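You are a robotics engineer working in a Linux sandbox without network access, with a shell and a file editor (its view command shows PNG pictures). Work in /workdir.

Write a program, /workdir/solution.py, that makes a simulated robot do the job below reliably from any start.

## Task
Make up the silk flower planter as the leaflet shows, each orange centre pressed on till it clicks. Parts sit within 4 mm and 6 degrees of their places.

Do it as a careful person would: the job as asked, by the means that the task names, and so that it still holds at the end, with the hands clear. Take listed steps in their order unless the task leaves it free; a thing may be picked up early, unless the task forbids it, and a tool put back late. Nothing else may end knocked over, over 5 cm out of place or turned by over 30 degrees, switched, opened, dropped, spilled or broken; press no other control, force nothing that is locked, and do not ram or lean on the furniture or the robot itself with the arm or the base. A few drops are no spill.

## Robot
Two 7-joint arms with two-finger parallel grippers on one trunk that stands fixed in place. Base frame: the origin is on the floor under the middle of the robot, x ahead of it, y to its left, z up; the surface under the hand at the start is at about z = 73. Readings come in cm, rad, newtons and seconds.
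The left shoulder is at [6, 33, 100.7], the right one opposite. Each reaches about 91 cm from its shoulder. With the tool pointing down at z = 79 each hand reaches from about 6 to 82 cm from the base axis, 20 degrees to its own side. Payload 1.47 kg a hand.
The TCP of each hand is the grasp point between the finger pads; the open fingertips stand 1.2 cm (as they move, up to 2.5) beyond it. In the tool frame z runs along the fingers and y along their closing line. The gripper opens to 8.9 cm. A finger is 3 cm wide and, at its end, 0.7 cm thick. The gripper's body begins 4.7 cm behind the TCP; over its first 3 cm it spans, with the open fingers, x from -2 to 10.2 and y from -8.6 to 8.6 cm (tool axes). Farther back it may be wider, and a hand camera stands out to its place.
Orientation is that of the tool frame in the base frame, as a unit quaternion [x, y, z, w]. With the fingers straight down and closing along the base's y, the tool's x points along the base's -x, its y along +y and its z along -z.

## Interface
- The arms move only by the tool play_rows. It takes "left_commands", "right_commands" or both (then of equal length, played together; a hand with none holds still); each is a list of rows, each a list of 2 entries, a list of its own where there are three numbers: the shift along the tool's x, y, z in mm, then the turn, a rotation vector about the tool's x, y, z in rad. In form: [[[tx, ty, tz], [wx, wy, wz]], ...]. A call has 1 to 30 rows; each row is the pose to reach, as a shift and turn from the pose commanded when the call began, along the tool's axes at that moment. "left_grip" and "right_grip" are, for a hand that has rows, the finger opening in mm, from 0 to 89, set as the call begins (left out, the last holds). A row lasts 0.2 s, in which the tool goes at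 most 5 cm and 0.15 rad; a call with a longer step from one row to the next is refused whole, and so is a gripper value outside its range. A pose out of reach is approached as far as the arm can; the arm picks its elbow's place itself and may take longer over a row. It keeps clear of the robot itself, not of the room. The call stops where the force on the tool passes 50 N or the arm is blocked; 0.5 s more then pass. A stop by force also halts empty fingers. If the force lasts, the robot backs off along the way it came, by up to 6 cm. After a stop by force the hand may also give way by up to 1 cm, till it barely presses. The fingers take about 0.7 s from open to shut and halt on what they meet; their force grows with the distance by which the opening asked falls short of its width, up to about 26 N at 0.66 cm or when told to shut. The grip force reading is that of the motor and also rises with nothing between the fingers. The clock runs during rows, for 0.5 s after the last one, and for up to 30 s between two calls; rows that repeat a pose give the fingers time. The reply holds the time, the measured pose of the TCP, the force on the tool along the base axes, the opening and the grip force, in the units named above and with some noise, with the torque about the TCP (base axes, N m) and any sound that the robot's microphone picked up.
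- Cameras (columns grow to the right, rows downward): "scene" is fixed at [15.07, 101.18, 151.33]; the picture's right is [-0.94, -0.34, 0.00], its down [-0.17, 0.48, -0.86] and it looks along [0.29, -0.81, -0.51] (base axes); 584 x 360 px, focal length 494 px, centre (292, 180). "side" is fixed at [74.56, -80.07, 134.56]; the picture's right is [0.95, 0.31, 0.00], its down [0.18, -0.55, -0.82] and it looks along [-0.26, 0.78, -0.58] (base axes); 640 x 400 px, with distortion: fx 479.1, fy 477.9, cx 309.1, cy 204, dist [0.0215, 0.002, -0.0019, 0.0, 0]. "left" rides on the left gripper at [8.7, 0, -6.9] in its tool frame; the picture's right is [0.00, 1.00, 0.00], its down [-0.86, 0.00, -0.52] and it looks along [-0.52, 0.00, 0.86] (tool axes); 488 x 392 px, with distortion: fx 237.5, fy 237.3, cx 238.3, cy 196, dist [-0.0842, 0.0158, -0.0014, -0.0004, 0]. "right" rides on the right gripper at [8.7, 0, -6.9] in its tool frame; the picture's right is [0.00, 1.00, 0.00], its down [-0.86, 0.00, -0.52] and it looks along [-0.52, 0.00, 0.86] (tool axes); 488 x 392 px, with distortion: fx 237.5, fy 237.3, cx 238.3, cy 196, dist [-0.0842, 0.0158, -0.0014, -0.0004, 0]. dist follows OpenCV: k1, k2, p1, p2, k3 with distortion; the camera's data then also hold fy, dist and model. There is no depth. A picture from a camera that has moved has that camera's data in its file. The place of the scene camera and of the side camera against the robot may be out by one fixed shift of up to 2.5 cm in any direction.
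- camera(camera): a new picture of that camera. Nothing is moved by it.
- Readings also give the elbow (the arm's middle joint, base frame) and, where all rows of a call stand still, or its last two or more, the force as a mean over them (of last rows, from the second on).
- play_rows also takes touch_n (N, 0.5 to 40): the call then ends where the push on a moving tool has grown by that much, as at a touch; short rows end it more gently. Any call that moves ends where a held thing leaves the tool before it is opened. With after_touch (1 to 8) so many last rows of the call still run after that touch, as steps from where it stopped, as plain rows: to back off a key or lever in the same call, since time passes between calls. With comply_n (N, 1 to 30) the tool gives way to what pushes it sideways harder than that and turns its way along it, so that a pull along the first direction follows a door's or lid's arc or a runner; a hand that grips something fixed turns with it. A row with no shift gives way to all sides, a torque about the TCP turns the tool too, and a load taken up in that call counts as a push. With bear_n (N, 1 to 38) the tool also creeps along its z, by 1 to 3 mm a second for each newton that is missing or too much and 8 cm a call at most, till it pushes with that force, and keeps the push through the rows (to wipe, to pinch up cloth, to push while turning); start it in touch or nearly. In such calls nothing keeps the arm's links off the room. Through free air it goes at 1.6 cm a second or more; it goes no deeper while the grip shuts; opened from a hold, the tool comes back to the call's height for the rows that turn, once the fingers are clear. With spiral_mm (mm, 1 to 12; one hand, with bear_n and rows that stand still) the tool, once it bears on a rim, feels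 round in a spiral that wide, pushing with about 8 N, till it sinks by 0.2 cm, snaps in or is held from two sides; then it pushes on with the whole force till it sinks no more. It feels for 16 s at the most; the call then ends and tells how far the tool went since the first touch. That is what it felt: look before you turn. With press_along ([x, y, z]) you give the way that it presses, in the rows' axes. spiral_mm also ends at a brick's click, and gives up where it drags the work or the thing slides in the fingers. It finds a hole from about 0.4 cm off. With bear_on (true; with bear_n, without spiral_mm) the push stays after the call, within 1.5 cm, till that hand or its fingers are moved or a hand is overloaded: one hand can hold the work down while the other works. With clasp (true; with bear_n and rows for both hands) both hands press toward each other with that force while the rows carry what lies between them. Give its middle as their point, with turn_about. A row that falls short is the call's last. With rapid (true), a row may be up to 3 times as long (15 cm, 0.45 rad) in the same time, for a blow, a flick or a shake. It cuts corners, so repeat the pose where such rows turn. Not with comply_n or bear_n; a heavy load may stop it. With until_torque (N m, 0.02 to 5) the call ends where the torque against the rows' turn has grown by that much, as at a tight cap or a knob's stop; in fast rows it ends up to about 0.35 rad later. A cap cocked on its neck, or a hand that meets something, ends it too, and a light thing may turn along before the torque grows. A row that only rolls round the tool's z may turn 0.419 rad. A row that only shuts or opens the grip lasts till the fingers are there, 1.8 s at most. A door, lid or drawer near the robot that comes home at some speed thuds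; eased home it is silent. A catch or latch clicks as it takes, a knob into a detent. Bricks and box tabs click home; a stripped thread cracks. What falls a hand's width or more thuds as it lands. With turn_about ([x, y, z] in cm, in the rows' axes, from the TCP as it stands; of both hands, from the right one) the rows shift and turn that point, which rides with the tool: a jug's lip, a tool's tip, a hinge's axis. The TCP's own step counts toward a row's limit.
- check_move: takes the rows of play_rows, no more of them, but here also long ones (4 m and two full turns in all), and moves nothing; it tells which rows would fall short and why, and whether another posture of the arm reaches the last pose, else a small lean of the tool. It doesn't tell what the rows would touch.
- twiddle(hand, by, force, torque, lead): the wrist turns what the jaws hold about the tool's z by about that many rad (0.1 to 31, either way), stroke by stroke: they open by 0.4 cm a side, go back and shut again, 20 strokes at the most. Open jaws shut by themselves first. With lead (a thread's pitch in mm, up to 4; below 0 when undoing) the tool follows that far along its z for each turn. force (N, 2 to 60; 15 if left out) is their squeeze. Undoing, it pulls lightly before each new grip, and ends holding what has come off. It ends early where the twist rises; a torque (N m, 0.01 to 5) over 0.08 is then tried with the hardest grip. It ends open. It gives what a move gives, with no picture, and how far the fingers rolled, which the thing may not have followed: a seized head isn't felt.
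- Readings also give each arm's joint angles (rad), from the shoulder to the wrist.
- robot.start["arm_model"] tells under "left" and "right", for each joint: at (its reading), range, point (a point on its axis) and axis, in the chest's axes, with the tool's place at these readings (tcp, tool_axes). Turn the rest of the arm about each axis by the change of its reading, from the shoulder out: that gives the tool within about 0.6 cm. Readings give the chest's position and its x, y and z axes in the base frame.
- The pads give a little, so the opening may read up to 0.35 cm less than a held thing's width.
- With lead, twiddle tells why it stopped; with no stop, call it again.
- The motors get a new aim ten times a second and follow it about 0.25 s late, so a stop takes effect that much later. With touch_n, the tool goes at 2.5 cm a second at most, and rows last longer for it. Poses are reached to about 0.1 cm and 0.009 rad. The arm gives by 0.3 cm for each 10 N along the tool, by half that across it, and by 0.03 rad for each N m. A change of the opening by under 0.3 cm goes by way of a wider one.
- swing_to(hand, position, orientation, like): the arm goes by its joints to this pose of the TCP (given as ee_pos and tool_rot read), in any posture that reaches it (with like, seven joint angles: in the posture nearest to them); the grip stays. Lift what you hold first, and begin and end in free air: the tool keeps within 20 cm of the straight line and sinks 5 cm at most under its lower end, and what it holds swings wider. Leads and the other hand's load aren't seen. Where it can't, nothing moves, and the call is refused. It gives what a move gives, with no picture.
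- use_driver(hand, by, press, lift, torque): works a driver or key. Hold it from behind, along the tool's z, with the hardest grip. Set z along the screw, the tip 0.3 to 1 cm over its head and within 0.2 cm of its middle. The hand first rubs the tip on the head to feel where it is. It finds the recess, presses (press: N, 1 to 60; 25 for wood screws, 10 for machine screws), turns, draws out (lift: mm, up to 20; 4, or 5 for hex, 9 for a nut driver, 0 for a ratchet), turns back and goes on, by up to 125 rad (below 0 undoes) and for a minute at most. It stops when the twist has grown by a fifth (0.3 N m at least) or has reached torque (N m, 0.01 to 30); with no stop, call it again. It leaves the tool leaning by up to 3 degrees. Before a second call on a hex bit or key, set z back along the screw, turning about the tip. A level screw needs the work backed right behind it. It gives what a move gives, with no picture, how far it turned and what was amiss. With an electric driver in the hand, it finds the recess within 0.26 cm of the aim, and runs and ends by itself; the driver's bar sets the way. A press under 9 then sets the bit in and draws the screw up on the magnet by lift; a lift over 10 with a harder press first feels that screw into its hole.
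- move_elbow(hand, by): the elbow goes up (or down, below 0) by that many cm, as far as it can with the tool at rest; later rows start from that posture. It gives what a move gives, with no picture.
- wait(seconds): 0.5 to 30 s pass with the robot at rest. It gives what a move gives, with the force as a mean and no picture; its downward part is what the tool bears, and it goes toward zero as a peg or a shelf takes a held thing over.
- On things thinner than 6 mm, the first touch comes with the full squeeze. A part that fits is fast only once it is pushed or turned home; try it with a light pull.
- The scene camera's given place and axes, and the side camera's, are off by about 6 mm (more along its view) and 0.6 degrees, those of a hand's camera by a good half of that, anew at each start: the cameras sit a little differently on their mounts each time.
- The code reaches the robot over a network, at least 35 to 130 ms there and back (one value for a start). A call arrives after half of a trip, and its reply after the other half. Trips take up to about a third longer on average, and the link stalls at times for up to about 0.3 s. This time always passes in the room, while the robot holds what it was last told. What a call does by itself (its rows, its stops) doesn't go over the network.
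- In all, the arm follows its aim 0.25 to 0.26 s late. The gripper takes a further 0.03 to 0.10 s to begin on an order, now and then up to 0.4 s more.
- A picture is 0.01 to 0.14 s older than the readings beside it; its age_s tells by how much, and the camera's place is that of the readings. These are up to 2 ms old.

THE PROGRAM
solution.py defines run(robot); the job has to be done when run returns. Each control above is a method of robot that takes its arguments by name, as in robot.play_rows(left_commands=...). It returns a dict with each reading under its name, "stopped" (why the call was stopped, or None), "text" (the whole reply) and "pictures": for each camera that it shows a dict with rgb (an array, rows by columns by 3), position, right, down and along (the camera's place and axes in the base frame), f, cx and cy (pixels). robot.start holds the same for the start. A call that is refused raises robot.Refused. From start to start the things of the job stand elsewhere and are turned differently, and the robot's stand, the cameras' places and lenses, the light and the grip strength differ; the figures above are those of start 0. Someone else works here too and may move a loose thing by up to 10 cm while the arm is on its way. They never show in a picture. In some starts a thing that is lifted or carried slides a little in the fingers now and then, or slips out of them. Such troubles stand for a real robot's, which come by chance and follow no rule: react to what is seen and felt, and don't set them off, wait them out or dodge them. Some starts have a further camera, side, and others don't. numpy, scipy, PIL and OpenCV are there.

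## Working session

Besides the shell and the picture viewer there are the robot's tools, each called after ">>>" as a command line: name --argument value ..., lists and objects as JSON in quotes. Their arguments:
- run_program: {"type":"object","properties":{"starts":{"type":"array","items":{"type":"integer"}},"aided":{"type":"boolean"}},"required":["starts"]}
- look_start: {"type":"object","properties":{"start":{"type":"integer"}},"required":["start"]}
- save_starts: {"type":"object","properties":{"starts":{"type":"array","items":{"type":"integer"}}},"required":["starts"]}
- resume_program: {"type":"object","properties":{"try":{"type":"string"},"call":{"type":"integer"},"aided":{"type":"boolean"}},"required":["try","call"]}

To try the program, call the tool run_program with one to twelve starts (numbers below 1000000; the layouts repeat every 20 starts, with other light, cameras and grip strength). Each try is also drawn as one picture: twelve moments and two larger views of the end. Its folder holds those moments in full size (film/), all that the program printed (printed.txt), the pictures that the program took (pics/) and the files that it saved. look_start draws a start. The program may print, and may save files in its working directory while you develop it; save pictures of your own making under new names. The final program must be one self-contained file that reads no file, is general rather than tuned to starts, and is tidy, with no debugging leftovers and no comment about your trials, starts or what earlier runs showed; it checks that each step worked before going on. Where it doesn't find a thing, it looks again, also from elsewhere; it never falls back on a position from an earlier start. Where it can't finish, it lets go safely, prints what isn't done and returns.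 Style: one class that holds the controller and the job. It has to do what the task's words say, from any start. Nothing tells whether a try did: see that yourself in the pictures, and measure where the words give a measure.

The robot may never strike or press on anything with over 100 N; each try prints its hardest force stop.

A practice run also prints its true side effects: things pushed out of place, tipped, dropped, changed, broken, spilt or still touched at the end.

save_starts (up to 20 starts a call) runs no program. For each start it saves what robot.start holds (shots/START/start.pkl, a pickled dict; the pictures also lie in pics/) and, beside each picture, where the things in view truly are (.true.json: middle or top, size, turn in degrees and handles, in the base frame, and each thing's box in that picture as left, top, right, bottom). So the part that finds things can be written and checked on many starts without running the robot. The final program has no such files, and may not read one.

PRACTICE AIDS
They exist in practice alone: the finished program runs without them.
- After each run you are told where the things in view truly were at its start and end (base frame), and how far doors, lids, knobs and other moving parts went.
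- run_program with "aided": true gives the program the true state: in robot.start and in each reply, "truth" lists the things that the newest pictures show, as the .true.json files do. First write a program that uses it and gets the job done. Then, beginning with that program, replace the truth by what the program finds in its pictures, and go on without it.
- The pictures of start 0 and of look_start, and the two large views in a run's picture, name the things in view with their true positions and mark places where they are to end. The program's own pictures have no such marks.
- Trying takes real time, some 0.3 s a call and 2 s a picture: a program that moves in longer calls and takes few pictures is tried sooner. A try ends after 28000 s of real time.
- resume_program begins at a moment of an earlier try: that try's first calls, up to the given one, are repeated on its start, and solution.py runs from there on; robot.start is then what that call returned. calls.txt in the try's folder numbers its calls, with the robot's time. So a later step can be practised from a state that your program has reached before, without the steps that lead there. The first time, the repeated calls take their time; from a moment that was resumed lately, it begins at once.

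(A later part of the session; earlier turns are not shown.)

View /workdir/tmp/a.png

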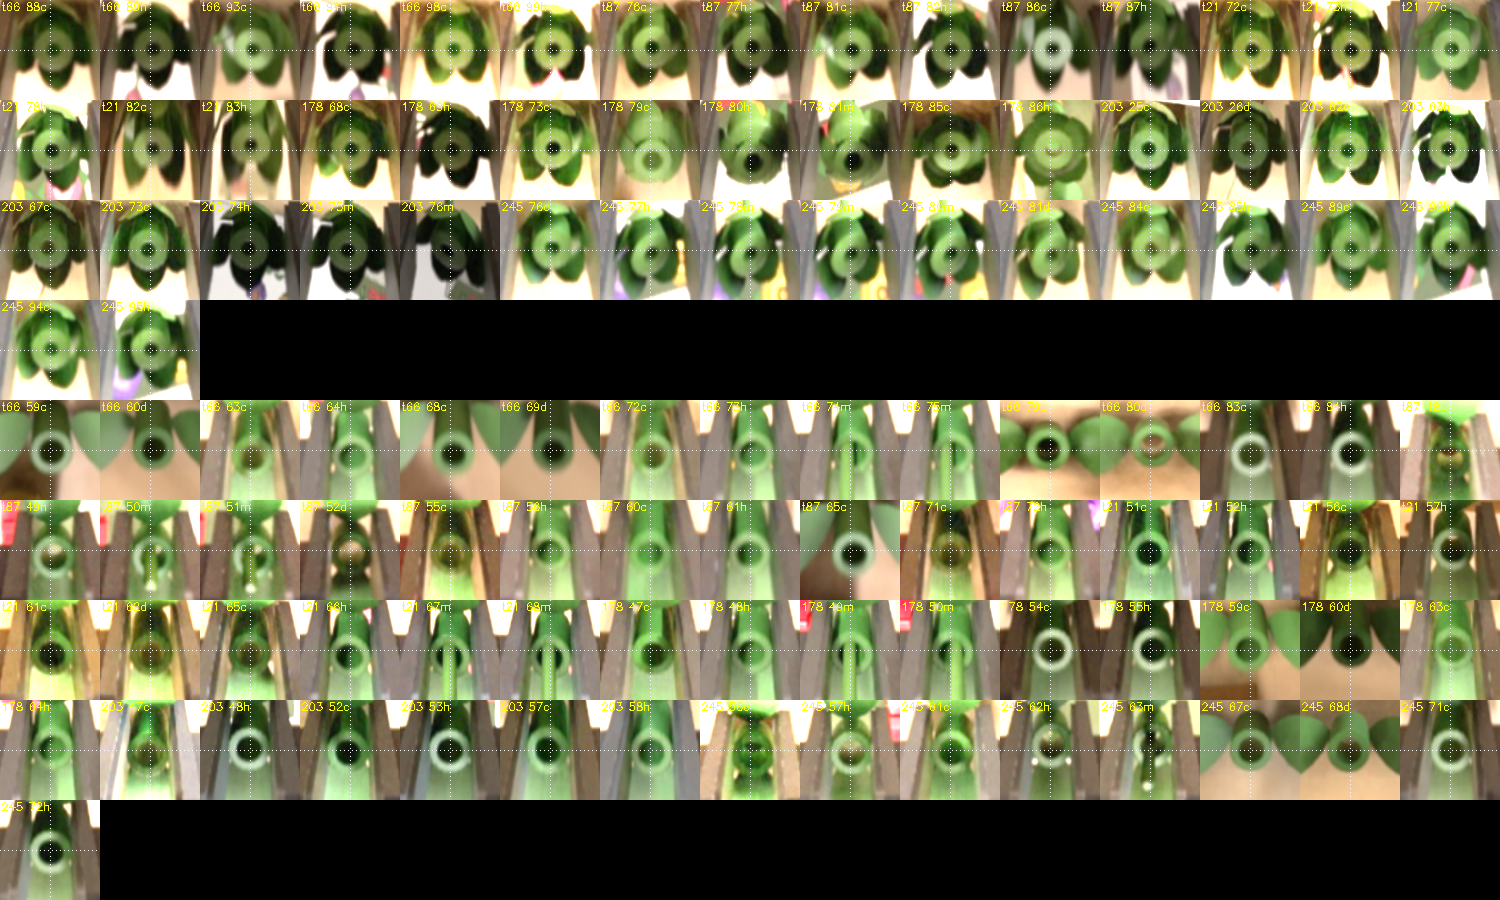

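```bash
cd /workdir && wc -l src/* && cat src/a_head.py src/b_move.py
```

```text
  158 src/a_head.py
  140 src/b_move.py
  197 src/c_see.py
  161 src/d_survey.py
  187 src/e_plan.py
  276 src/f_job.py
 1119 total
"""Makes up the silk flower planter: bow pick, stems, leaf pairs, calyxes, petal cups and centres.

Lengths are in cm and angles in degrees. A hand's pose is [x, y, z, yaw, pitch, roll]: at yaw 0
its camera is on the robot's side, and the pitch leans the fingers away from the camera. A part's
place is the middle of its foot, and its heights count from there.
"""
from itertools import product
from types import SimpleNamespace as Record

import cv2
import numpy as np
from scipy import ndimage
from scipy.optimize import least_squares, minimize
from scipy.spatial.transform import Rotation

UP = np.array([0.0, 0.0, 1.0])
SIDE = {"left": 1, "right": -1}
SHOULDER = {hand: np.array([6.0, 33.0 * side, 100.7]) for hand, side in SIDE.items()}
REST = {hand: np.array([34.0, 54.0 * side, 104.0, 55.0 * side, 0.0, 0.0]) for hand, side in SIDE.items()}
REACH = 64.0
CAMERA = np.array([8.7, 0.0, -6.9])
CAMERA_LEAN = 31.1
FULL_OPENING = 8.9
PITCHES = (0, 8, -8, 16, -16, 24, -24, 31, -31)

TABLE_Z = 73.0
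MAP_ORIGIN = np.array([8.0, -66.0])
MAP_CELL = 0.25
MAP_SHAPE = (381, 529)
MARGINS = (0.25, 0.75, 1.25, 2.0)

# Middle hue, half its range and least saturation, in log chroma against the table's colour.
COLOURS = {
    "orange": (67, 9, 0.48), "yellow": (88, 12, 0.3), "green": (148, 42, 0.25),
    "purple": (280, 22, 0.45), "pink": (320, 21, 0.3), "red": (346, 22, 0.4),
}

# The planter's x runs from its front to its back, and its y to the left as seen from the front.
PLANTER_TOP = 4.7
HOLES = {"pink": (0.8, 8.8), "yellow": (0.8, 0.0), "purple": (0.8, -8.8), "bow": (-2.6, -4.4)}
FLOWERS = ("pink", "yellow", "purple")
STEM_TOP = 14.5
RACK_FLOOR, RACK_TOP, RACK_PITCH = 0.5, 2.45, 3.8
LEAFLET_SLOPE = 2.0


def revolved(*profile):
    """Corner points of a convex round body with this (radius, height) profile."""
    turn = np.linspace(0, 2 * np.pi, 24, endpoint=False)
    return np.vstack([np.c_[r * np.cos(turn), r * np.sin(turn), np.full(24, z)] for r, z in profile])


def block(half_x, half_y, bottom, top):
    return np.array([(x, y, z) for x in (-half_x, half_x) for y in (-half_y, half_y) for z in (bottom, top)])


def wings(*corners):
    """Two convex pieces along x, made by mirroring these corners in x and y."""
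    half = np.array([(x, side * y, z) for x, y, z in corners for side in (1, -1)])
    return [half, half * [-1, 1, 1]]


# In the leaflet's order. shape: the convex pieces that show in the part's colour; bulk: the room
# it takes; level: a height at which it is broad; width: what the fingers read on it; gap: how much
# wider they open; hold: the height that they grip, and low: that of their ends; seat: its foot's
# height over the table when in place, and drop: from how far above that it is let go.
KINDS = {
    "bow": Record(
        shape=[block(0.45, 0.71, 4.7, 5.47)] + wings((0.4, 0.5, 5.1), (0.4, 0.5, 5.35), (3.43, 0.81, 4.67), (3.43, 0.81, 5.76)),
        bulk=block(3.8, 0.85, 0, 5.7), level=5.2, width=1.6, gap=1.8, hold=5.0, low=4.2, seat=1.5, drop=0.0),
    "stem": Record(
        shape=[revolved((0.45, 0), (0.43, 9.55)), revolved((0.75, 5.1), (0.75, 5.5)), revolved((0.23, 9.5), (0.23, 13))],
        bulk=revolved((0.55, 0), (0.55, 13)), level=8.0, width=0.85, gap=1.5, hold=8.8, low=7.7, seat=1.5, drop=0.0),
    "leaf": Record(
        shape=[revolved((0.84, 0), (0.84, 1.23))] + wings((0.8, 0.4, 0.15), (1.8, 1.22, 0.69), (3.0, 1.12, 1.12), (4.15, 0.1, 1.1)),
        bulk=np.vstack(wings((3.0, 1.2, 0), (3.0, 1.2, 1.4), (4.2, 0.2, 1.4))),
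        level=0.8, width=1.8, gap=1.5, hold=0.9, low=0.15, seat=7.1, drop=0.35),
    "calyx": Record(
        shape=[revolved((1.0, 0), (1.45, 0.58), (1.48, 0.84))],
        bulk=revolved((1.65, 0), (1.65, 1.1)), level=0.7, width=3.25, gap=1.4, hold=0.8, low=0.15, seat=11.1, drop=0.0),
    "large": Record(
        shape=[revolved((1.21, 0), (2.44, 0.7), (2.73, 1.48), (2.75, 1.83))],
        bulk=revolved((2.9, 0), (2.9, 2.1)), level=1.4, width=5.75, gap=1.2, hold=1.5, low=0.3, seat=12.1, drop=0.0),
    "small": Record(
        shape=[revolved((1.2, 0), (1.59, 0.6), (1.87, 1.46), (1.89, 1.86))],
        bulk=revolved((2.05, 0), (2.05, 2.1)), level=1.4, width=4.05, gap=1.3, hold=1.6, low=0.9, seat=12.9, drop=0.5),
    "centre": Record(
        shape=[revolved((0.68, 0), (0.71, 1.97), (0.4, 2.47))],
        bulk=revolved((0.8, 0), (0.8, 2.6)), level=1.3, width=1.6, gap=1.6, hold=1.9, low=1.25, seat=13.8, drop=0.0),
}
LENGTHS = {"bow": 7.0, "leaf": 8.3}
WANTED = ([("bow", "red", 1), ("stem", "green", 3), ("leaf", "green", 3), ("calyx", "green", 3), ("centre", "orange", 3)]
          + [(kind, colour, 1) for kind in ("large", "small") for colour in FLOWERS])


def heading(yaw):
    """Level unit vector at this yaw."""
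    angle = np.radians(yaw)
    return np.array([np.cos(angle), np.sin(angle), 0.0])


def spin(yaw):
    """Rotation about the vertical."""
    return np.column_stack([heading(yaw), heading(yaw + 90), UP])


def bearing(vector):
    return np.degrees(np.arctan2(vector[..., 1], vector[..., 0]))


def wrapped(angle, period=360):
    return (angle + period / 2) % period - period / 2


def ramp(value, width):
    """Rises from 0 to 1 over this width round zero."""
    return np.clip(value / width + 0.5, 0, 1)


def tool_axes(angles):
    """The tool's axes for a [yaw, pitch, roll], or for a list of them."""
    return Rotation.from_euler("ZYX", np.multiply(angles, [1, -1, 1]), degrees=True).as_matrix() * [-1, 1, -1]


def fingertip(opening):
    """How far the fingers' ends stand beyond the TCP."""
    return np.sqrt(5.5 ** 2 - (opening / 2 - 0.9) ** 2) - 2.974


def gripper_points(opening):
    """Points on the gripper's surface in the tool's frame, and which of them lie on the fingers."""
    def along(*corners):
        return [a + (b - a) * t for a, b in zip(np.array(corners), np.array(corners[1:]))
                for t in np.linspace(0, 1, int(np.linalg.norm(b - a) / 0.8) + 2)]

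    def both_sides(outline, half_width):
        return [(x, side * (opening / 2 + y), fingertip(opening) + z)
                for y, z in outline for side in (1, -1) for x in np.linspace(-half_width, half_width, 5)]

    fingers = both_sides(along((0, -3), (0, 0), (0.75, 0), (0.75, -1.3), (1.5, -1.4), (1.5, -3.0)), 1.5)
    rest = both_sides(along((1.5, -3.0), (2.4, -3.5), (5.0, -6.0), (5.0, -8.0)), 1.6)
    rest += [(x, y, z) for x, z in along((-3.75, -8), (-2.2, -3.8), (2.2, -3.8), (3.75, -8)) for y in np.linspace(-5.2, 5.2, 11)]
    rest += [(x, y, z) for x, z in along((4, -11), (7.4, -6.2), (10.9, -6.2), (10.9, -9.7)) for y in (-1.4, 0, 1.4)]
    rest += [(x, y, z) for x, z in along((-3.8, -7.7), (-5.8, -7.7), (-5.8, -12)) for y in (-2.4, -0.8, 0.8, 2.4)]
    rest += list(revolved((5.2, -11), (5.0, -16), (5.0, -22)))
    return np.array(fingers + rest), np.arange(len(fingers) + len(rest)) < len(fingers)


def cells(points):
    """Map indices of points in space."""
    index = np.rint((points[..., :2] - MAP_ORIGIN) / MAP_CELL).astype(int)
    return np.clip(index[..., 0], 0, MAP_SHAPE[0] - 1), np.clip(index[..., 1], 0, MAP_SHAPE[1] - 1)


def raised(pose, height):
    return pose + np.r_[0, 0, height, 0, 0, 0]


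class PlanterMaker:
    """Drives the arms, reads the hand cameras and does the job."""

    def __init__(self, robot):
        self.robot = robot
        self.reading = robot.start
        self.mounts = {hand: np.zeros(6) for hand in SIDE}
        self.offsets = {hand: np.zeros(3) for hand in SIDE}
        self.wood = {}
        self.table = TABLE_Z
        self.planter = self.rack = self.clutter = self.bare = None
        self.parts = []
        self.held = None
        self.heard = ""
        self.hand = "right"
        self.aim, self.pose = {}, {}
        for hand in SIDE:
            self.aim[hand] = at, axes = self.tool(hand)
            self.pose[hand] = np.r_[at, Rotation.from_matrix(axes * [-1, 1, -1]).as_euler("ZYX", degrees=True) * [1, -1, 1]]

    # ---------------------------------------------------------------- moving

    def tool(self, hand):
        """The measured place and axes of a hand's TCP."""
        return (np.array(self.reading[hand + "_ee_pos"]) - self.offsets[hand],
                Rotation.from_quat(self.reading[hand + "_tool_rot"]).as_matrix())

    def opening(self):
        return self.reading[self.hand + "_grip_width"]

    def rows(self, poses):
        at, axes = self.aim[self.hand]
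        return [[(10 * (pose[:3] - at) @ axes).tolist(), Rotation.from_matrix(axes.T @ tool_axes(pose[3:])).as_rotvec().tolist()]
                for pose in poses]

    def play(self, poses, opening=None, touch=None):
        """Takes the working hand through the poses, one a row. Returns False if it was stopped."""
        hand = self.hand
        while len(poses):
            count = 30 if np.ptp(np.vstack([self.pose[hand], poses[:30]])[:, 3:], axis=0).sum() < 160 else 20
            chunk, poses = poses[:count], poses[count:]
            order = {hand + "_commands": self.rows(chunk)}
            if opening is not None:
                order[hand + "_grip"] = 10 * float(opening)
            if touch:
                order["touch_n"] = touch
            self.reading = self.robot.play_rows(**order)
            self.heard += str(self.reading.get("heard") or "")
            at, axes = self.tool(hand)
            if self.reading["stopped"] or not poses.size and np.linalg.norm(at - chunk[-1][:3]) > 1.0:
                pose = self.nearest_on(np.vstack([self.pose[hand], chunk]), at, axes)
                on_course = np.linalg.norm(pose[:3] - at) < 0.4
                self.pose[hand] = pose if on_course else np.r_[at, pose[3:]]
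                self.aim[hand] = (pose[:3], tool_axes(pose[3:])) if on_course else (at, axes)
                return False
            self.pose[hand] = chunk[-1]
            self.aim[hand] = chunk[-1][:3], tool_axes(chunk[-1][3:])
        if not touch:
            self.trim_aim()
        return True

    def trim_aim(self):
        """Takes up some of the drift between the pose thought to be commanded and the readings."""
        (at, axes), (aim_at, aim_axes) = self.tool(self.hand), self.aim[self.hand]
        turn = Rotation.from_matrix(axes @ aim_axes.T).as_rotvec()
        self.aim[self.hand] = aim_at + 0.35 * (at - aim_at), Rotation.from_rotvec(0.2 * turn).as_matrix() @ aim_axes

    @staticmethod
    def nearest_on(course, at, axes):
        """The pose on a course of poses that is nearest to this place and these axes."""
        poses = np.vstack([np.linspace(a, b, 25) for a, b in zip(course, course[1:])])
        turned = np.linalg.norm(tool_axes(poses[:, 3:]) - axes, axis=(1, 2))
        return poses[np.argmin(np.linalg.norm(poses[:, :3] - at, axis=1) + 3 * turned)]

    def steps(self, corners, stride):
        """Rows from the hand's pose through these corners, easing off at the end."""
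        poses = [self.pose[self.hand]]
        for corner in corners:
            change = corner - poses[-1]
            count = np.ceil(max(np.linalg.norm(change[:3]) / stride, np.linalg.norm(change[3:]) / 7.5) - 1e-6)
            poses += list(np.linspace(poses[-1], corner, int(count) + 1)[1:])
        if len(poses) > 1 and stride > 0.5:
            poses.insert(-1, 0.25 * poses[-2] + 0.75 * poses[-1])
        return np.array(poses[1:] + poses[-1:])

    def slide(self, pose, stride=1.5, opening=None, touch=None):
        """Goes straight to a pose near by. Returns False if the hand was stopped."""
        return self.play(self.steps([pose], stride), opening, touch)

    def settle(self, pose):
        """Homes in on a pose in free air."""
        for _ in range(3):
            if np.linalg.norm(self.tool(self.hand)[0] - pose[:3]) < 0.15 and np.allclose(self.pose[self.hand], pose):
                return
            self.slide(pose, 0.4)

    def set_fingers(self, opening):
        self.play(np.array([self.pose[self.hand]] * (1 if opening == 0 else 3)), opening)

    def travel(self, goal, opening=None):
        """Goes to a pose through free air: over the obstacles, once they are known."""
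        corners = [goal] if self.clutter is None else self.route(goal, opening)
        if not self.play(self.steps(corners, 3.0 if self.held else 4.0), opening):
            reason = self.reading["stopped"]
            self.set_fingers(None)
            if not self.held or self.gripping():
                raise RuntimeError(f"the {self.hand} arm was stopped on its way: {reason}")

    def gripping(self):
        return self.opening() > 0.5 * self.held.width

    def use(self, hand):
        """Makes this the working hand, with the other at rest out of its way."""
        if hand != self.hand:
            self.travel(REST[self.hand], FULL_OPENING)
            self.hand = hand

    @staticmethod
    def stretch(hand, poses):
        """Distance from the shoulder to the wrist joint at each pose."""
        fingers = tool_axes(poses[..., 3:])[..., 2]
        span = SHOULDER[hand] - poses[..., :3] + 24.7 * fingers
        along = np.sum(span * fingers, axis=-1)
        return np.hypot(along, np.sqrt(np.sum(span * span, axis=-1) - along ** 2) - 7.6)

    @staticmethod
    def wound(hand, poses):
        """The poses with their yaws put into the one turn that the arm's last joint has."""
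        outward = bearing(poses[:, :2] - SHOULDER[hand][:2])
        poses = poses.copy()
        poses[:, 3] = outward + SIDE[hand] * ((SIDE[hand] * (poses[:, 3] - outward)) % 360)
        return poses

    def within_reach(self, hand, poses):
        """Which poses suit the arm's length and last joint and keep off the arm at rest."""
        stretch = self.stretch(hand, poses)
        twist = SIDE[hand] * (poses[:, 3] - bearing(poses[:, :2] - SHOULDER[hand][:2]))
        apart = SIDE[hand] * poses[:, 1] > -np.interp(poses[:, 0], [30, 50], [16, 30])
        return (stretch < REACH) & (stretch > 17) & (twist > 8) & (twist < 352) & apart
```

```bash
cd /workdir && cat src/c_see.py src/d_survey.py
```

```text
    # ---------------------------------------------------------------- pictures

    def photograph(self):
        """Takes a picture with the working hand's camera and frees it of distortion."""
        hand = self.hand
        picture = self.robot.camera(camera=hand)["pictures"][hand]
        lens = np.array([[picture["f"], 0, picture["cx"]],
                         [0, picture.get("fy", picture["f"]), picture["cy"]], [0, 0, 1.0]])
        rgb = np.asarray(picture["rgb"], np.float32)
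        maps = cv2.initUndistortRectifyMap(lens, np.array(picture.get("dist", [0.0] * 5)), None, lens,
                                           rgb.shape[1::-1], cv2.CV_32FC1)
        rgb = cv2.remap(cv2.GaussianBlur(rgb, (0, 0), 0.6), *maps, cv2.INTER_LINEAR)
        u, _, vt = np.linalg.svd(np.column_stack([picture["right"], picture["down"], picture["along"]]))
        view = Record(hand=hand, log=np.log(rgb + 6), lens=lens, given_axes=u @ vt, masks={},
                      given_origin=np.array(picture["position"], float))
        view.open = self.past_gripper(view, self.opening())
        self.mount(view, self.mounts[hand])
        return view

    def mount(self, view, correction):
        """Sets a picture's camera pose from the given one, the mount's error and the arm's offset."""
        view.origin = view.given_origin + view.given_axes @ correction[:3] - self.offsets[view.hand]
        view.axes = view.given_axes @ Rotation.from_rotvec(correction[3:]).as_matrix()

    @staticmethod
    def past_gripper(view, opening):
        """Mask of the pixels that the hand's own gripper leaves free."""
        cos, sin = np.cos(np.radians(CAMERA_LEAN)), np.sin(np.radians(CAMERA_LEAN))
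        axes = np.array([[0, -cos, -sin], [1, 0, 0], [0, -sin, cos]])
        mask = np.ones(view.log.shape[:2], np.uint8)
        tip, inner = fingertip(opening), opening / 2 - 0.15
        for side in (1, -1):
            for outline in (((0, 0.2), (1.1, 0.2), (1.9, -1.2), (1.9, -4.5), (0, -4.5)),
                            ((0, -3.0), (2.6, -3.0), (5.6, -6.0), (5.6, -8.0), (0, -8.0))):
                corners = np.array([(x, side * (inner + y), tip + z) for y, z in outline for x in (-1.7, 1.7)])
                pixels = (corners - CAMERA) @ axes @ view.lens.T
                cv2.fillConvexPoly(mask, cv2.convexHull((pixels[:, :2] / pixels[:, 2:]).astype(np.int32)), 0)
        mask[int(view.lens[1, 2] + 0.6 * view.lens[1, 1]):] = 0
        return mask.astype(np.float32)

    @staticmethod
    def project(view, points):
        pixels = (points - view.origin) @ view.axes @ view.lens.T
        return pixels[..., :2] / np.maximum(pixels[..., 2:], 1e-3)

    def sample(self, view, image, points):
        """Values of an image of this view at a two-dimensional array of points in space."""
        pixels = self.project(view, points).astype(np.float32)
        return cv2.remap(image, pixels[..., 0], pixels[..., 1], cv2.INTER_LINEAR)

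    def balance(self, views):
        """Takes the table's colour, the commonest warm one, as each camera's reference."""
        for hand in {view.hand for view in views}:
            log = np.vstack([view.log[::3, ::3][view.open[::3, ::3] > 0] for view in views if view.hand == hand])
            warm = log[(log[:, 0] - log[:, 1] > 0.08) & (log[:, 1] - log[:, 2] > 0.15) & (log[:, 0] > 4.0)]
            chroma = np.diff(warm, axis=1)
            counts, *edges = np.histogram2d(*chroma.T, bins=100, range=[(-1, 0), (-1, 0)])
            peak = np.unravel_index(ndimage.gaussian_filter(counts, 2.5).argmax(), counts.shape)
            near = np.linalg.norm(chroma - [edges[0][peak[0]], edges[1][peak[1]]], axis=1) < 0.08
            self.wood[hand] = np.median(warm[near], axis=0)

    def mask(self, view, colour):
        """How surely each pixel shows this colour, the table or the planter's moss."""
        if colour not in view.masks:
            log = view.log - self.wood[view.hand]
            a, b = log[..., 0] - log[..., 1], log[..., 1] - log[..., 2]
            hue, strength = np.degrees(np.arctan2(b, a)), np.hypot(a, b)
            if colour == "table":
                warmth = 0.6 * a + 0.8 * b
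                mask = (abs(0.6 * b - 0.8 * a) < 0.07) & (warmth > -0.13) & (warmth < 0.25) & (log[..., 1] > -1.0)
                mask = cv2.morphologyEx(mask.astype(np.uint8), cv2.MORPH_OPEN, np.ones((4, 4), np.uint8))
            elif colour == "moss":
                mask = (abs(wrapped(hue - 160)) < 30) & (strength > 0.16) & (strength < 0.38)
            else:
                middle, spread, least = COLOURS[colour]
                mask = ramp(strength - least, 0.25) * ramp(spread - abs(wrapped(hue - middle)), 6)
            view.masks[colour] = (mask * view.open).astype(np.float32)
        return view.masks[colour]

    def votes(self, views, colour, height):
        """For each cell of the map, in how many views the point at this height shows the colour."""
        total = np.zeros(MAP_SHAPE, np.float32)
        for view in views:
            corner = np.r_[MAP_ORIGIN, self.table + height] - view.origin
            if corner[2] < -2:
                plane = view.lens @ view.axes.T @ np.column_stack([(0, MAP_CELL, 0), (MAP_CELL, 0, 0), corner])
                total += cv2.warpPerspective(self.mask(view, colour), plane, MAP_SHAPE[::-1],
                                             flags=cv2.INTER_LINEAR | cv2.WARP_INVERSE_MAP)
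        return total

    def patches(self, views, colour, heights, least):
        """Map points of each patch that shows the colour at all these heights, and hardly ever the table."""
        showing = np.ones(MAP_SHAPE, bool)
        for height in heights:
            seen = self.votes(views, colour, height)
            showing &= (seen >= least) & (seen > 3 * self.votes(views, "table", height))
        labels, count = ndimage.label(showing, np.ones((3, 3)))
        return [np.argwhere(labels == label + 1) * MAP_CELL + MAP_ORIGIN for label in range(count)]

    def round_middle(self, view, guess, inner, outer, search):
        """Finds the middle of level concentric rings near the guess, and how unround they look."""
        turn = np.linspace(0, 2 * np.pi, 40, endpoint=False)
        rings = np.arange(inner, outer, 0.05)[:, None, None] * np.c_[np.cos(turn), np.sin(turn), 0 * turn]
        if self.sample(view, view.open, guess + rings).min() < 1:
            return guess, np.inf

        def uneven(shift):
            values = self.sample(view, view.log, guess + np.r_[shift, 0] + rings)
            return ((values - values.mean(1, keepdims=True)) / (values.std((0, 1)).mean() + 0.01)).ravel()

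        steps = np.arange(-search, search + 0.01, 0.15)
        shift = np.array(min(((x, y) for x in steps for y in steps), key=lambda s: np.mean(uneven(s) ** 2)))
        for _ in range(5):
            slope = np.column_stack([uneven(shift + e) - uneven(shift - e) for e in 0.03 * np.eye(2)]) / 0.06
            shift -= np.clip(np.linalg.lstsq(slope, uneven(shift), rcond=None)[0], -0.1, 0.1)
        return guess + np.r_[shift, 0], np.mean(uneven(shift) ** 2)

    def window(self, view, colour, points, margin, others):
        """An enlarged cut-out of a colour's mask round these points, or None if they are out of sight.

        What the other pieces cover there counts as unknown.
        """
        pixels = self.project(view, points)
        if self.sample(view, view.open, points[None]).mean() < 0.35:
            return None
        scale = view.lens[0, 0] / np.linalg.norm(points.mean(0) - view.origin)
        zoom = max(1.0, 22 / scale)
        low = pixels.min(0) - 1.3 * margin * scale
        size = np.minimum((np.ptp(pixels, axis=0) + 2.6 * margin * scale) * zoom, 900).astype(int)
        shift = np.c_[zoom * np.eye(2), -zoom * low]
        seen, free = (cv2.warpAffine(image, shift, tuple(size)) for image in (self.mask(view, colour), view.open))
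        window = Record(view=view, low=low, zoom=zoom, seen=seen, area=(scale * zoom) ** 2)
        known = 1 - seen * cv2.dilate(self.outline(window, others), np.ones((7, 7), np.uint8))
        window.seen, window.free = seen * known, free * known
        window.gain = cv2.GaussianBlur(2 * window.seen - window.free, (0, 0), 2.0)
        return window

    def outline(self, window, pieces):
        """Draws convex pieces as they would show in the window."""
        drawn = np.zeros(window.seen.shape, np.uint8)
        for piece in pieces:
            pixels = np.clip((self.project(window.view, piece) - window.low) * window.zoom, -2000, 2000)
            cv2.fillConvexPoly(drawn, cv2.convexHull(np.rint(16 * pixels).astype(np.int32)), 1, shift=4)
        return drawn

    def fit(self, views, colour, posed, steps, margin, others=()):
        """Varies the arguments of posed, which gives a shape's pieces, till the shape covers the colour.

        Returns the arguments and the overlap (0 to 1) in each view that has the shape in sight.
        """
        start = np.zeros(len(steps))
        windows = [self.window(view, colour, np.vstack(posed(start)), margin, others) for view in views]
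        windows = [window for window in windows if window]
        if not windows:
            return start, np.zeros(1)

        def misfit(values):
            pieces = posed(values)
            cover = sum(np.vdot(self.outline(w, pieces).astype(np.float32), w.gain) / w.area for w in windows)
            return 0.3 * values @ values - cover

        best = start
        for size in (1.0, -0.3):
            best = minimize(misfit, best, method="Nelder-Mead", options={
                "initial_simplex": best + np.vstack([start, size * np.diag(steps)]),
                "xatol": 0.01, "fatol": 0.01, "maxfev": 30 * len(steps)}).x
        overlaps = []
        for window in windows:
            drawn = self.outline(window, posed(best))
            around = window.seen * cv2.dilate(drawn, np.ones((23, 23), np.uint8))
            inside = drawn * window.free
            overlaps.append(np.minimum(around, inside).sum() / (np.maximum(around, inside).sum() + 0.1 * drawn.sum() + 1))
        return best, np.array(overlaps)

    def pieces(self, part, at=None, axes=None):
        """The pieces of a part that can show, in space: at its own place or at this one."""
        at, axes = (part.at, part.axes) if at is None else (at, axes)
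        floor = self.table + (PLANTER_TOP if part.hole else RACK_TOP if part.kind == "stem" and axes[2, 2] > 0.9 else 0)
        return [np.maximum(at + piece @ axes.T, [-np.inf, -np.inf, floor]) for piece in KINDS[part.kind].shape]

    def lookalikes(self, part):
        """The pieces of the other known parts of the same colour round this one."""
        return [piece for other in self.parts for piece in self.pieces(other)
                if other is not part and other.colour == part.colour and np.linalg.norm(other.at - part.at) < 25]

    def measure(self, part, views, margin=0.8):
        """Fits a part's place, and its yaw if it has one, to the views. Returns the fitted copy."""
        long = part.kind in LENGTHS

        def pose(values):
            return part.at + [values[0], values[1], 0], spin(10 * values[2] if long else 0) @ part.axes

        best, overlaps = self.fit(views, part.colour, lambda values: self.pieces(part, *pose(values)),
                                  [margin / 3] * 2 + [0.5] * long, margin, self.lookalikes(part))
        at, axes = pose(best)
        return Record(**{**vars(part), "at": at, "axes": axes, "overlap": np.percentile(overlaps, 65)})

    # ---------------------------------------------------------------- the scene

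    def hole(self, name, planter=None):
        planter = planter or self.planter
        return planter.at + spin(planter.yaw) @ np.r_[HOLES[name], PLANTER_TOP]

    def spot_planter(self, views):
        """Finds the planter by its moss, and its front by the bow's hole."""
        for points in sorted(self.patches(views, "moss", [PLANTER_TOP], max(0.5, len(views) / 6)), key=len, reverse=True):
            middle, sides, angle = cv2.minAreaRect(points.astype(np.float32))
            if abs(max(sides) - 23.5) < 3 and abs(min(sides) - 7) < 2:
                across = angle if sides[0] < sides[1] else angle + 90
                ways = [Record(at=np.r_[middle, self.table], yaw=wrapped(across + turn)) for turn in (0, 180)]
                counts = [len(self.rings(views, way)) for way in ways]
                if max(counts) > 2 and max(counts) > 1.5 * min(counts):
                    return ways[np.argmax(counts)]
        return None

    def rings(self, views, planter, search=0.75):
        """Where the rings of the planter's empty holes show: (view, hole, pixel) for each."""
        found = []
        for view in views:
            for name in HOLES:
                middle, unround = self.round_middle(view, self.hole(name, planter), 0.6, 1.15, search)
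                moss = self.sample(view, self.mask(view, "moss"), middle + revolved((1.3, 0), (0.7, 0)).reshape(2, -1, 3))
                if unround < 0.2 and moss[0].mean() > 0.5 > moss[1].mean():
                    found.append((view, name, self.project(view, middle)))
        return found

    def calibrate(self, views):
        """Works out from the rings how each camera sits on its hand, and where the planter stands."""
        near = [view for view in views if np.linalg.norm(view.origin - self.planter.at) < 50]
        rings = self.rings(near, self.planter)
        if min(sum(view.hand == hand for view, _, _ in rings) for hand in SIDE) < 12:
            return False
        guess = self.planter

        def errors(values):
            self.mounts = {"left": values[:6], "right": values[6:12]}
            self.offsets = {"left": values[12:15], "right": -values[12:15]}
            self.planter = Record(at=guess.at + values[15:18], yaw=guess.yaw + values[18])
            for view in views:
                self.mount(view, self.mounts[view.hand])
            misses = [self.project(view, self.hole(name)) - pixel for view, name, pixel in rings]
            return np.r_[np.ravel(misses), 0.2 * values[:15]]

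        errors(least_squares(errors, np.zeros(19), loss="soft_l1", f_scale=0.3).x)
        self.table = self.planter.at[2]
        self.aim = {hand: (at - self.offsets[hand], axes) for hand, (at, axes) in self.aim.items()}
        return True

    def carve(self, views):
        """Maps what else stands on the table: it reaches up to where the table shows past it."""
        heights = np.zeros(MAP_SHAPE, np.float32)
        solid = np.ones(MAP_SHAPE, bool)
        for height in np.r_[0:3:0.5, 3:29:1.0]:
            heights[solid] = height
            solid &= self.votes(views, "table", height) < 1.2
        seen = heights == 0
        beyond_edge = ndimage.maximum_filter1d(np.cumsum(seen, axis=0), 61, axis=1) == 0
        before_edge = ndimage.minimum_filter1d(np.cumsum(seen, axis=0), 5, axis=1) == 0
        before_edge &= ndimage.binary_dilation(beyond_edge, np.ones((3, 1)), iterations=24)
        known = self.widened(self.footprints(self.bulks()), 1.0) > 0
        heights[known | before_edge] = 0
        heights = cv2.morphologyEx(heights, cv2.MORPH_OPEN, np.ones((3, 3), np.uint8))
        boards = cv2.morphologyEx(np.sign(heights), cv2.MORPH_OPEN, np.ones((41, 101), np.uint8))
        boards = self.widened(boards, 1.0) > 0
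        leaning = LEAFLET_SLOPE * (MAP_CELL * np.cumsum(boards, axis=0, dtype=np.float32) + 0.5)
        self.clutter = np.where(boards, np.minimum(self.widened(heights, 1.0), leaning), heights)
        self.bare = (seen | known) & ~before_edge

    def candidates(self, views, kind, colour):
        """Upright parts of a kind that the views show, the likeliest first."""
        form = KINDS[kind]
        foot = RACK_FLOOR if kind == "stem" else 0.0
        span = np.ptp(form.bulk[:, 0])
        heights = (4, 6, 8.5, 11.5) if kind == "stem" else [form.level]
        found = []
        for points in self.patches(views, colour, heights, min(1.5, len(views) / 2)):
            middle, sides, angle = cv2.minAreaRect(points.astype(np.float32))
            if not 0.6 * span - 1 < max(sides) < 1.3 * span + 1:
                continue
            at = np.r_[middle, self.table + foot]
            part = Record(kind=kind, colour=colour, hole=None, at=at, axes=spin(angle + 90 * (sides[0] < sides[1])))
            heart, above = (at + revolved((0.3, height))[None] for height in (form.level, form.bulk[:, 2].max() + 3.5))
            showing = [view for view in views if self.sample(view, self.mask(view, colour), heart).mean() > 0.3]
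            taller = [view for view in showing if self.sample(view, self.mask(view, colour), above).mean() > 0.5]
            if len(showing) >= min(2, len(views)) and (kind not in ("large", "small") or len(taller) < 0.75 * len(showing)):
                showing.sort(key=lambda view: np.linalg.norm(view.origin - at))
                found.append(self.measure(part, showing[:6]))
        return sorted(found, key=lambda part: -part.overlap)

    def collect(self, views):
        """Takes the likeliest candidates as the job's parts. Returns whether all were found."""
        self.parts = []
        found = [(part, count) for kind, colour, count in WANTED for part in self.candidates(views, kind, colour)]
        for part, count in sorted(found, key=lambda entry: -entry[0].overlap):
            alike = sum((other.kind, other.colour) == (part.kind, part.colour) for other in self.parts)
            if part.overlap > 0.42 and alike < count and all(np.linalg.norm(other.at - part.at) > 2 for other in self.parts):
                self.parts.append(part)
        self.spot_rack(views)
        log('parts', [(p.kind, p.colour[:3], p.at[:2].round(1).tolist(), round(float(p.overlap), 2)) for p in self.parts])  #D
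        return len(self.parts) == sum(count for _, _, count in WANTED)

    def spot_rack(self, views):
        """The rack lies along the row of its stems and reaches on to its one empty hole."""
        feet = np.array([part.at for part in self.parts if part.kind == "stem"])
        if len(feet) == 3:
            middle = np.r_[feet.mean(0)[:2], self.table]
            row = RACK_PITCH * np.linalg.svd(feet - feet.mean(0))[2][0]
            unround = [min(self.round_middle(view, middle + end * 2 * row + RACK_TOP * UP, 0.2, 1.0, 0.3)[1] for view in views)
                       for end in (1, -1)]
            middle += row / 2 * np.sign(unround[1] - unround[0])
            self.rack = middle + block(2 * RACK_PITCH, 2.2, 0, RACK_TOP) @ spin(bearing(row)).T

    def shoot(self, camera, yaw, pitch):
        """Takes a picture from this place of the camera, or as near to it as the arm reaches."""
        angles = (yaw * SIDE[self.hand], pitch, 0)
        pose = np.r_[camera - tool_axes(angles) @ CAMERA, angles]
        while self.stretch(self.hand, pose) > REACH - 1:
            pose[:3] += 0.5 * heading(bearing(SHOULDER[self.hand] - pose[:3]))
        self.travel(pose, FULL_OPENING)
        return self.photograph()

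    def survey(self):
        """Looks the table over with both hands: finds the planter, the parts and all that is in the way."""
        views = []
        self.use("left")
        for x, y in ((34, 31), (34, 6), (42, -8), (44, 20), (24, 8)):
            views.append(self.shoot([x, y, 109], 20 * (y > 15), 0))
            if len(views) > 1:
                self.balance(views)
                self.planter = self.spot_planter(views)
                if self.planter:
                    break
        else:
            raise RuntimeError("the planter was not found")
        for again in (0, 1):
            for hand in ("right", "left") if again else SIDE:
                self.use(hand)
                views += self.sweep(again)
            self.balance(views)
            if self.calibrate(views) and self.collect(views):
                self.carve(views)
                return
        raise RuntimeError("not all the parts were found")

    def sweep(self, again):
        """Pictures of the hand's half of the table from high up, then of the planter from all sides."""
        side = SIDE[self.hand]
        x, y, _ = self.planter.at
        high = [] if side > 0 and not again else [((34, 31 * side, 109), 20, 0), ((34, 6 * side, 109), 0, 0)]
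        high += [((x - 12, 14 * side, 110), 90, 0), ((x - 16, 22 * side, 112), 180, -20),
                 ((x + 14, y + 38 * side, 114), 180, -28), ((x + 10, y + 16 * side, 114), 165, -28),
                 ((x - 2, y + 52 * side, 110), 270, 0)]
        views = [self.shoot(np.add(camera, [-5 * again, -5 * again * side, 0]), yaw, pitch) for camera, yaw, pitch in high]
        for distance, yaw, pitch, lean in ((27, 270, 0, 26), (24, 170, -22, 9), (27, 90, -10, 11), (29, 20, 16, 42), (21, 0, 0, 21)):
            ray = np.sin(np.radians(lean)) * heading(yaw * side) - np.cos(np.radians(lean)) * UP
            views.append(self.shoot(self.planter.at + PLANTER_TOP * UP - (distance + 3 * again) * ray, yaw, pitch))
        return views
```

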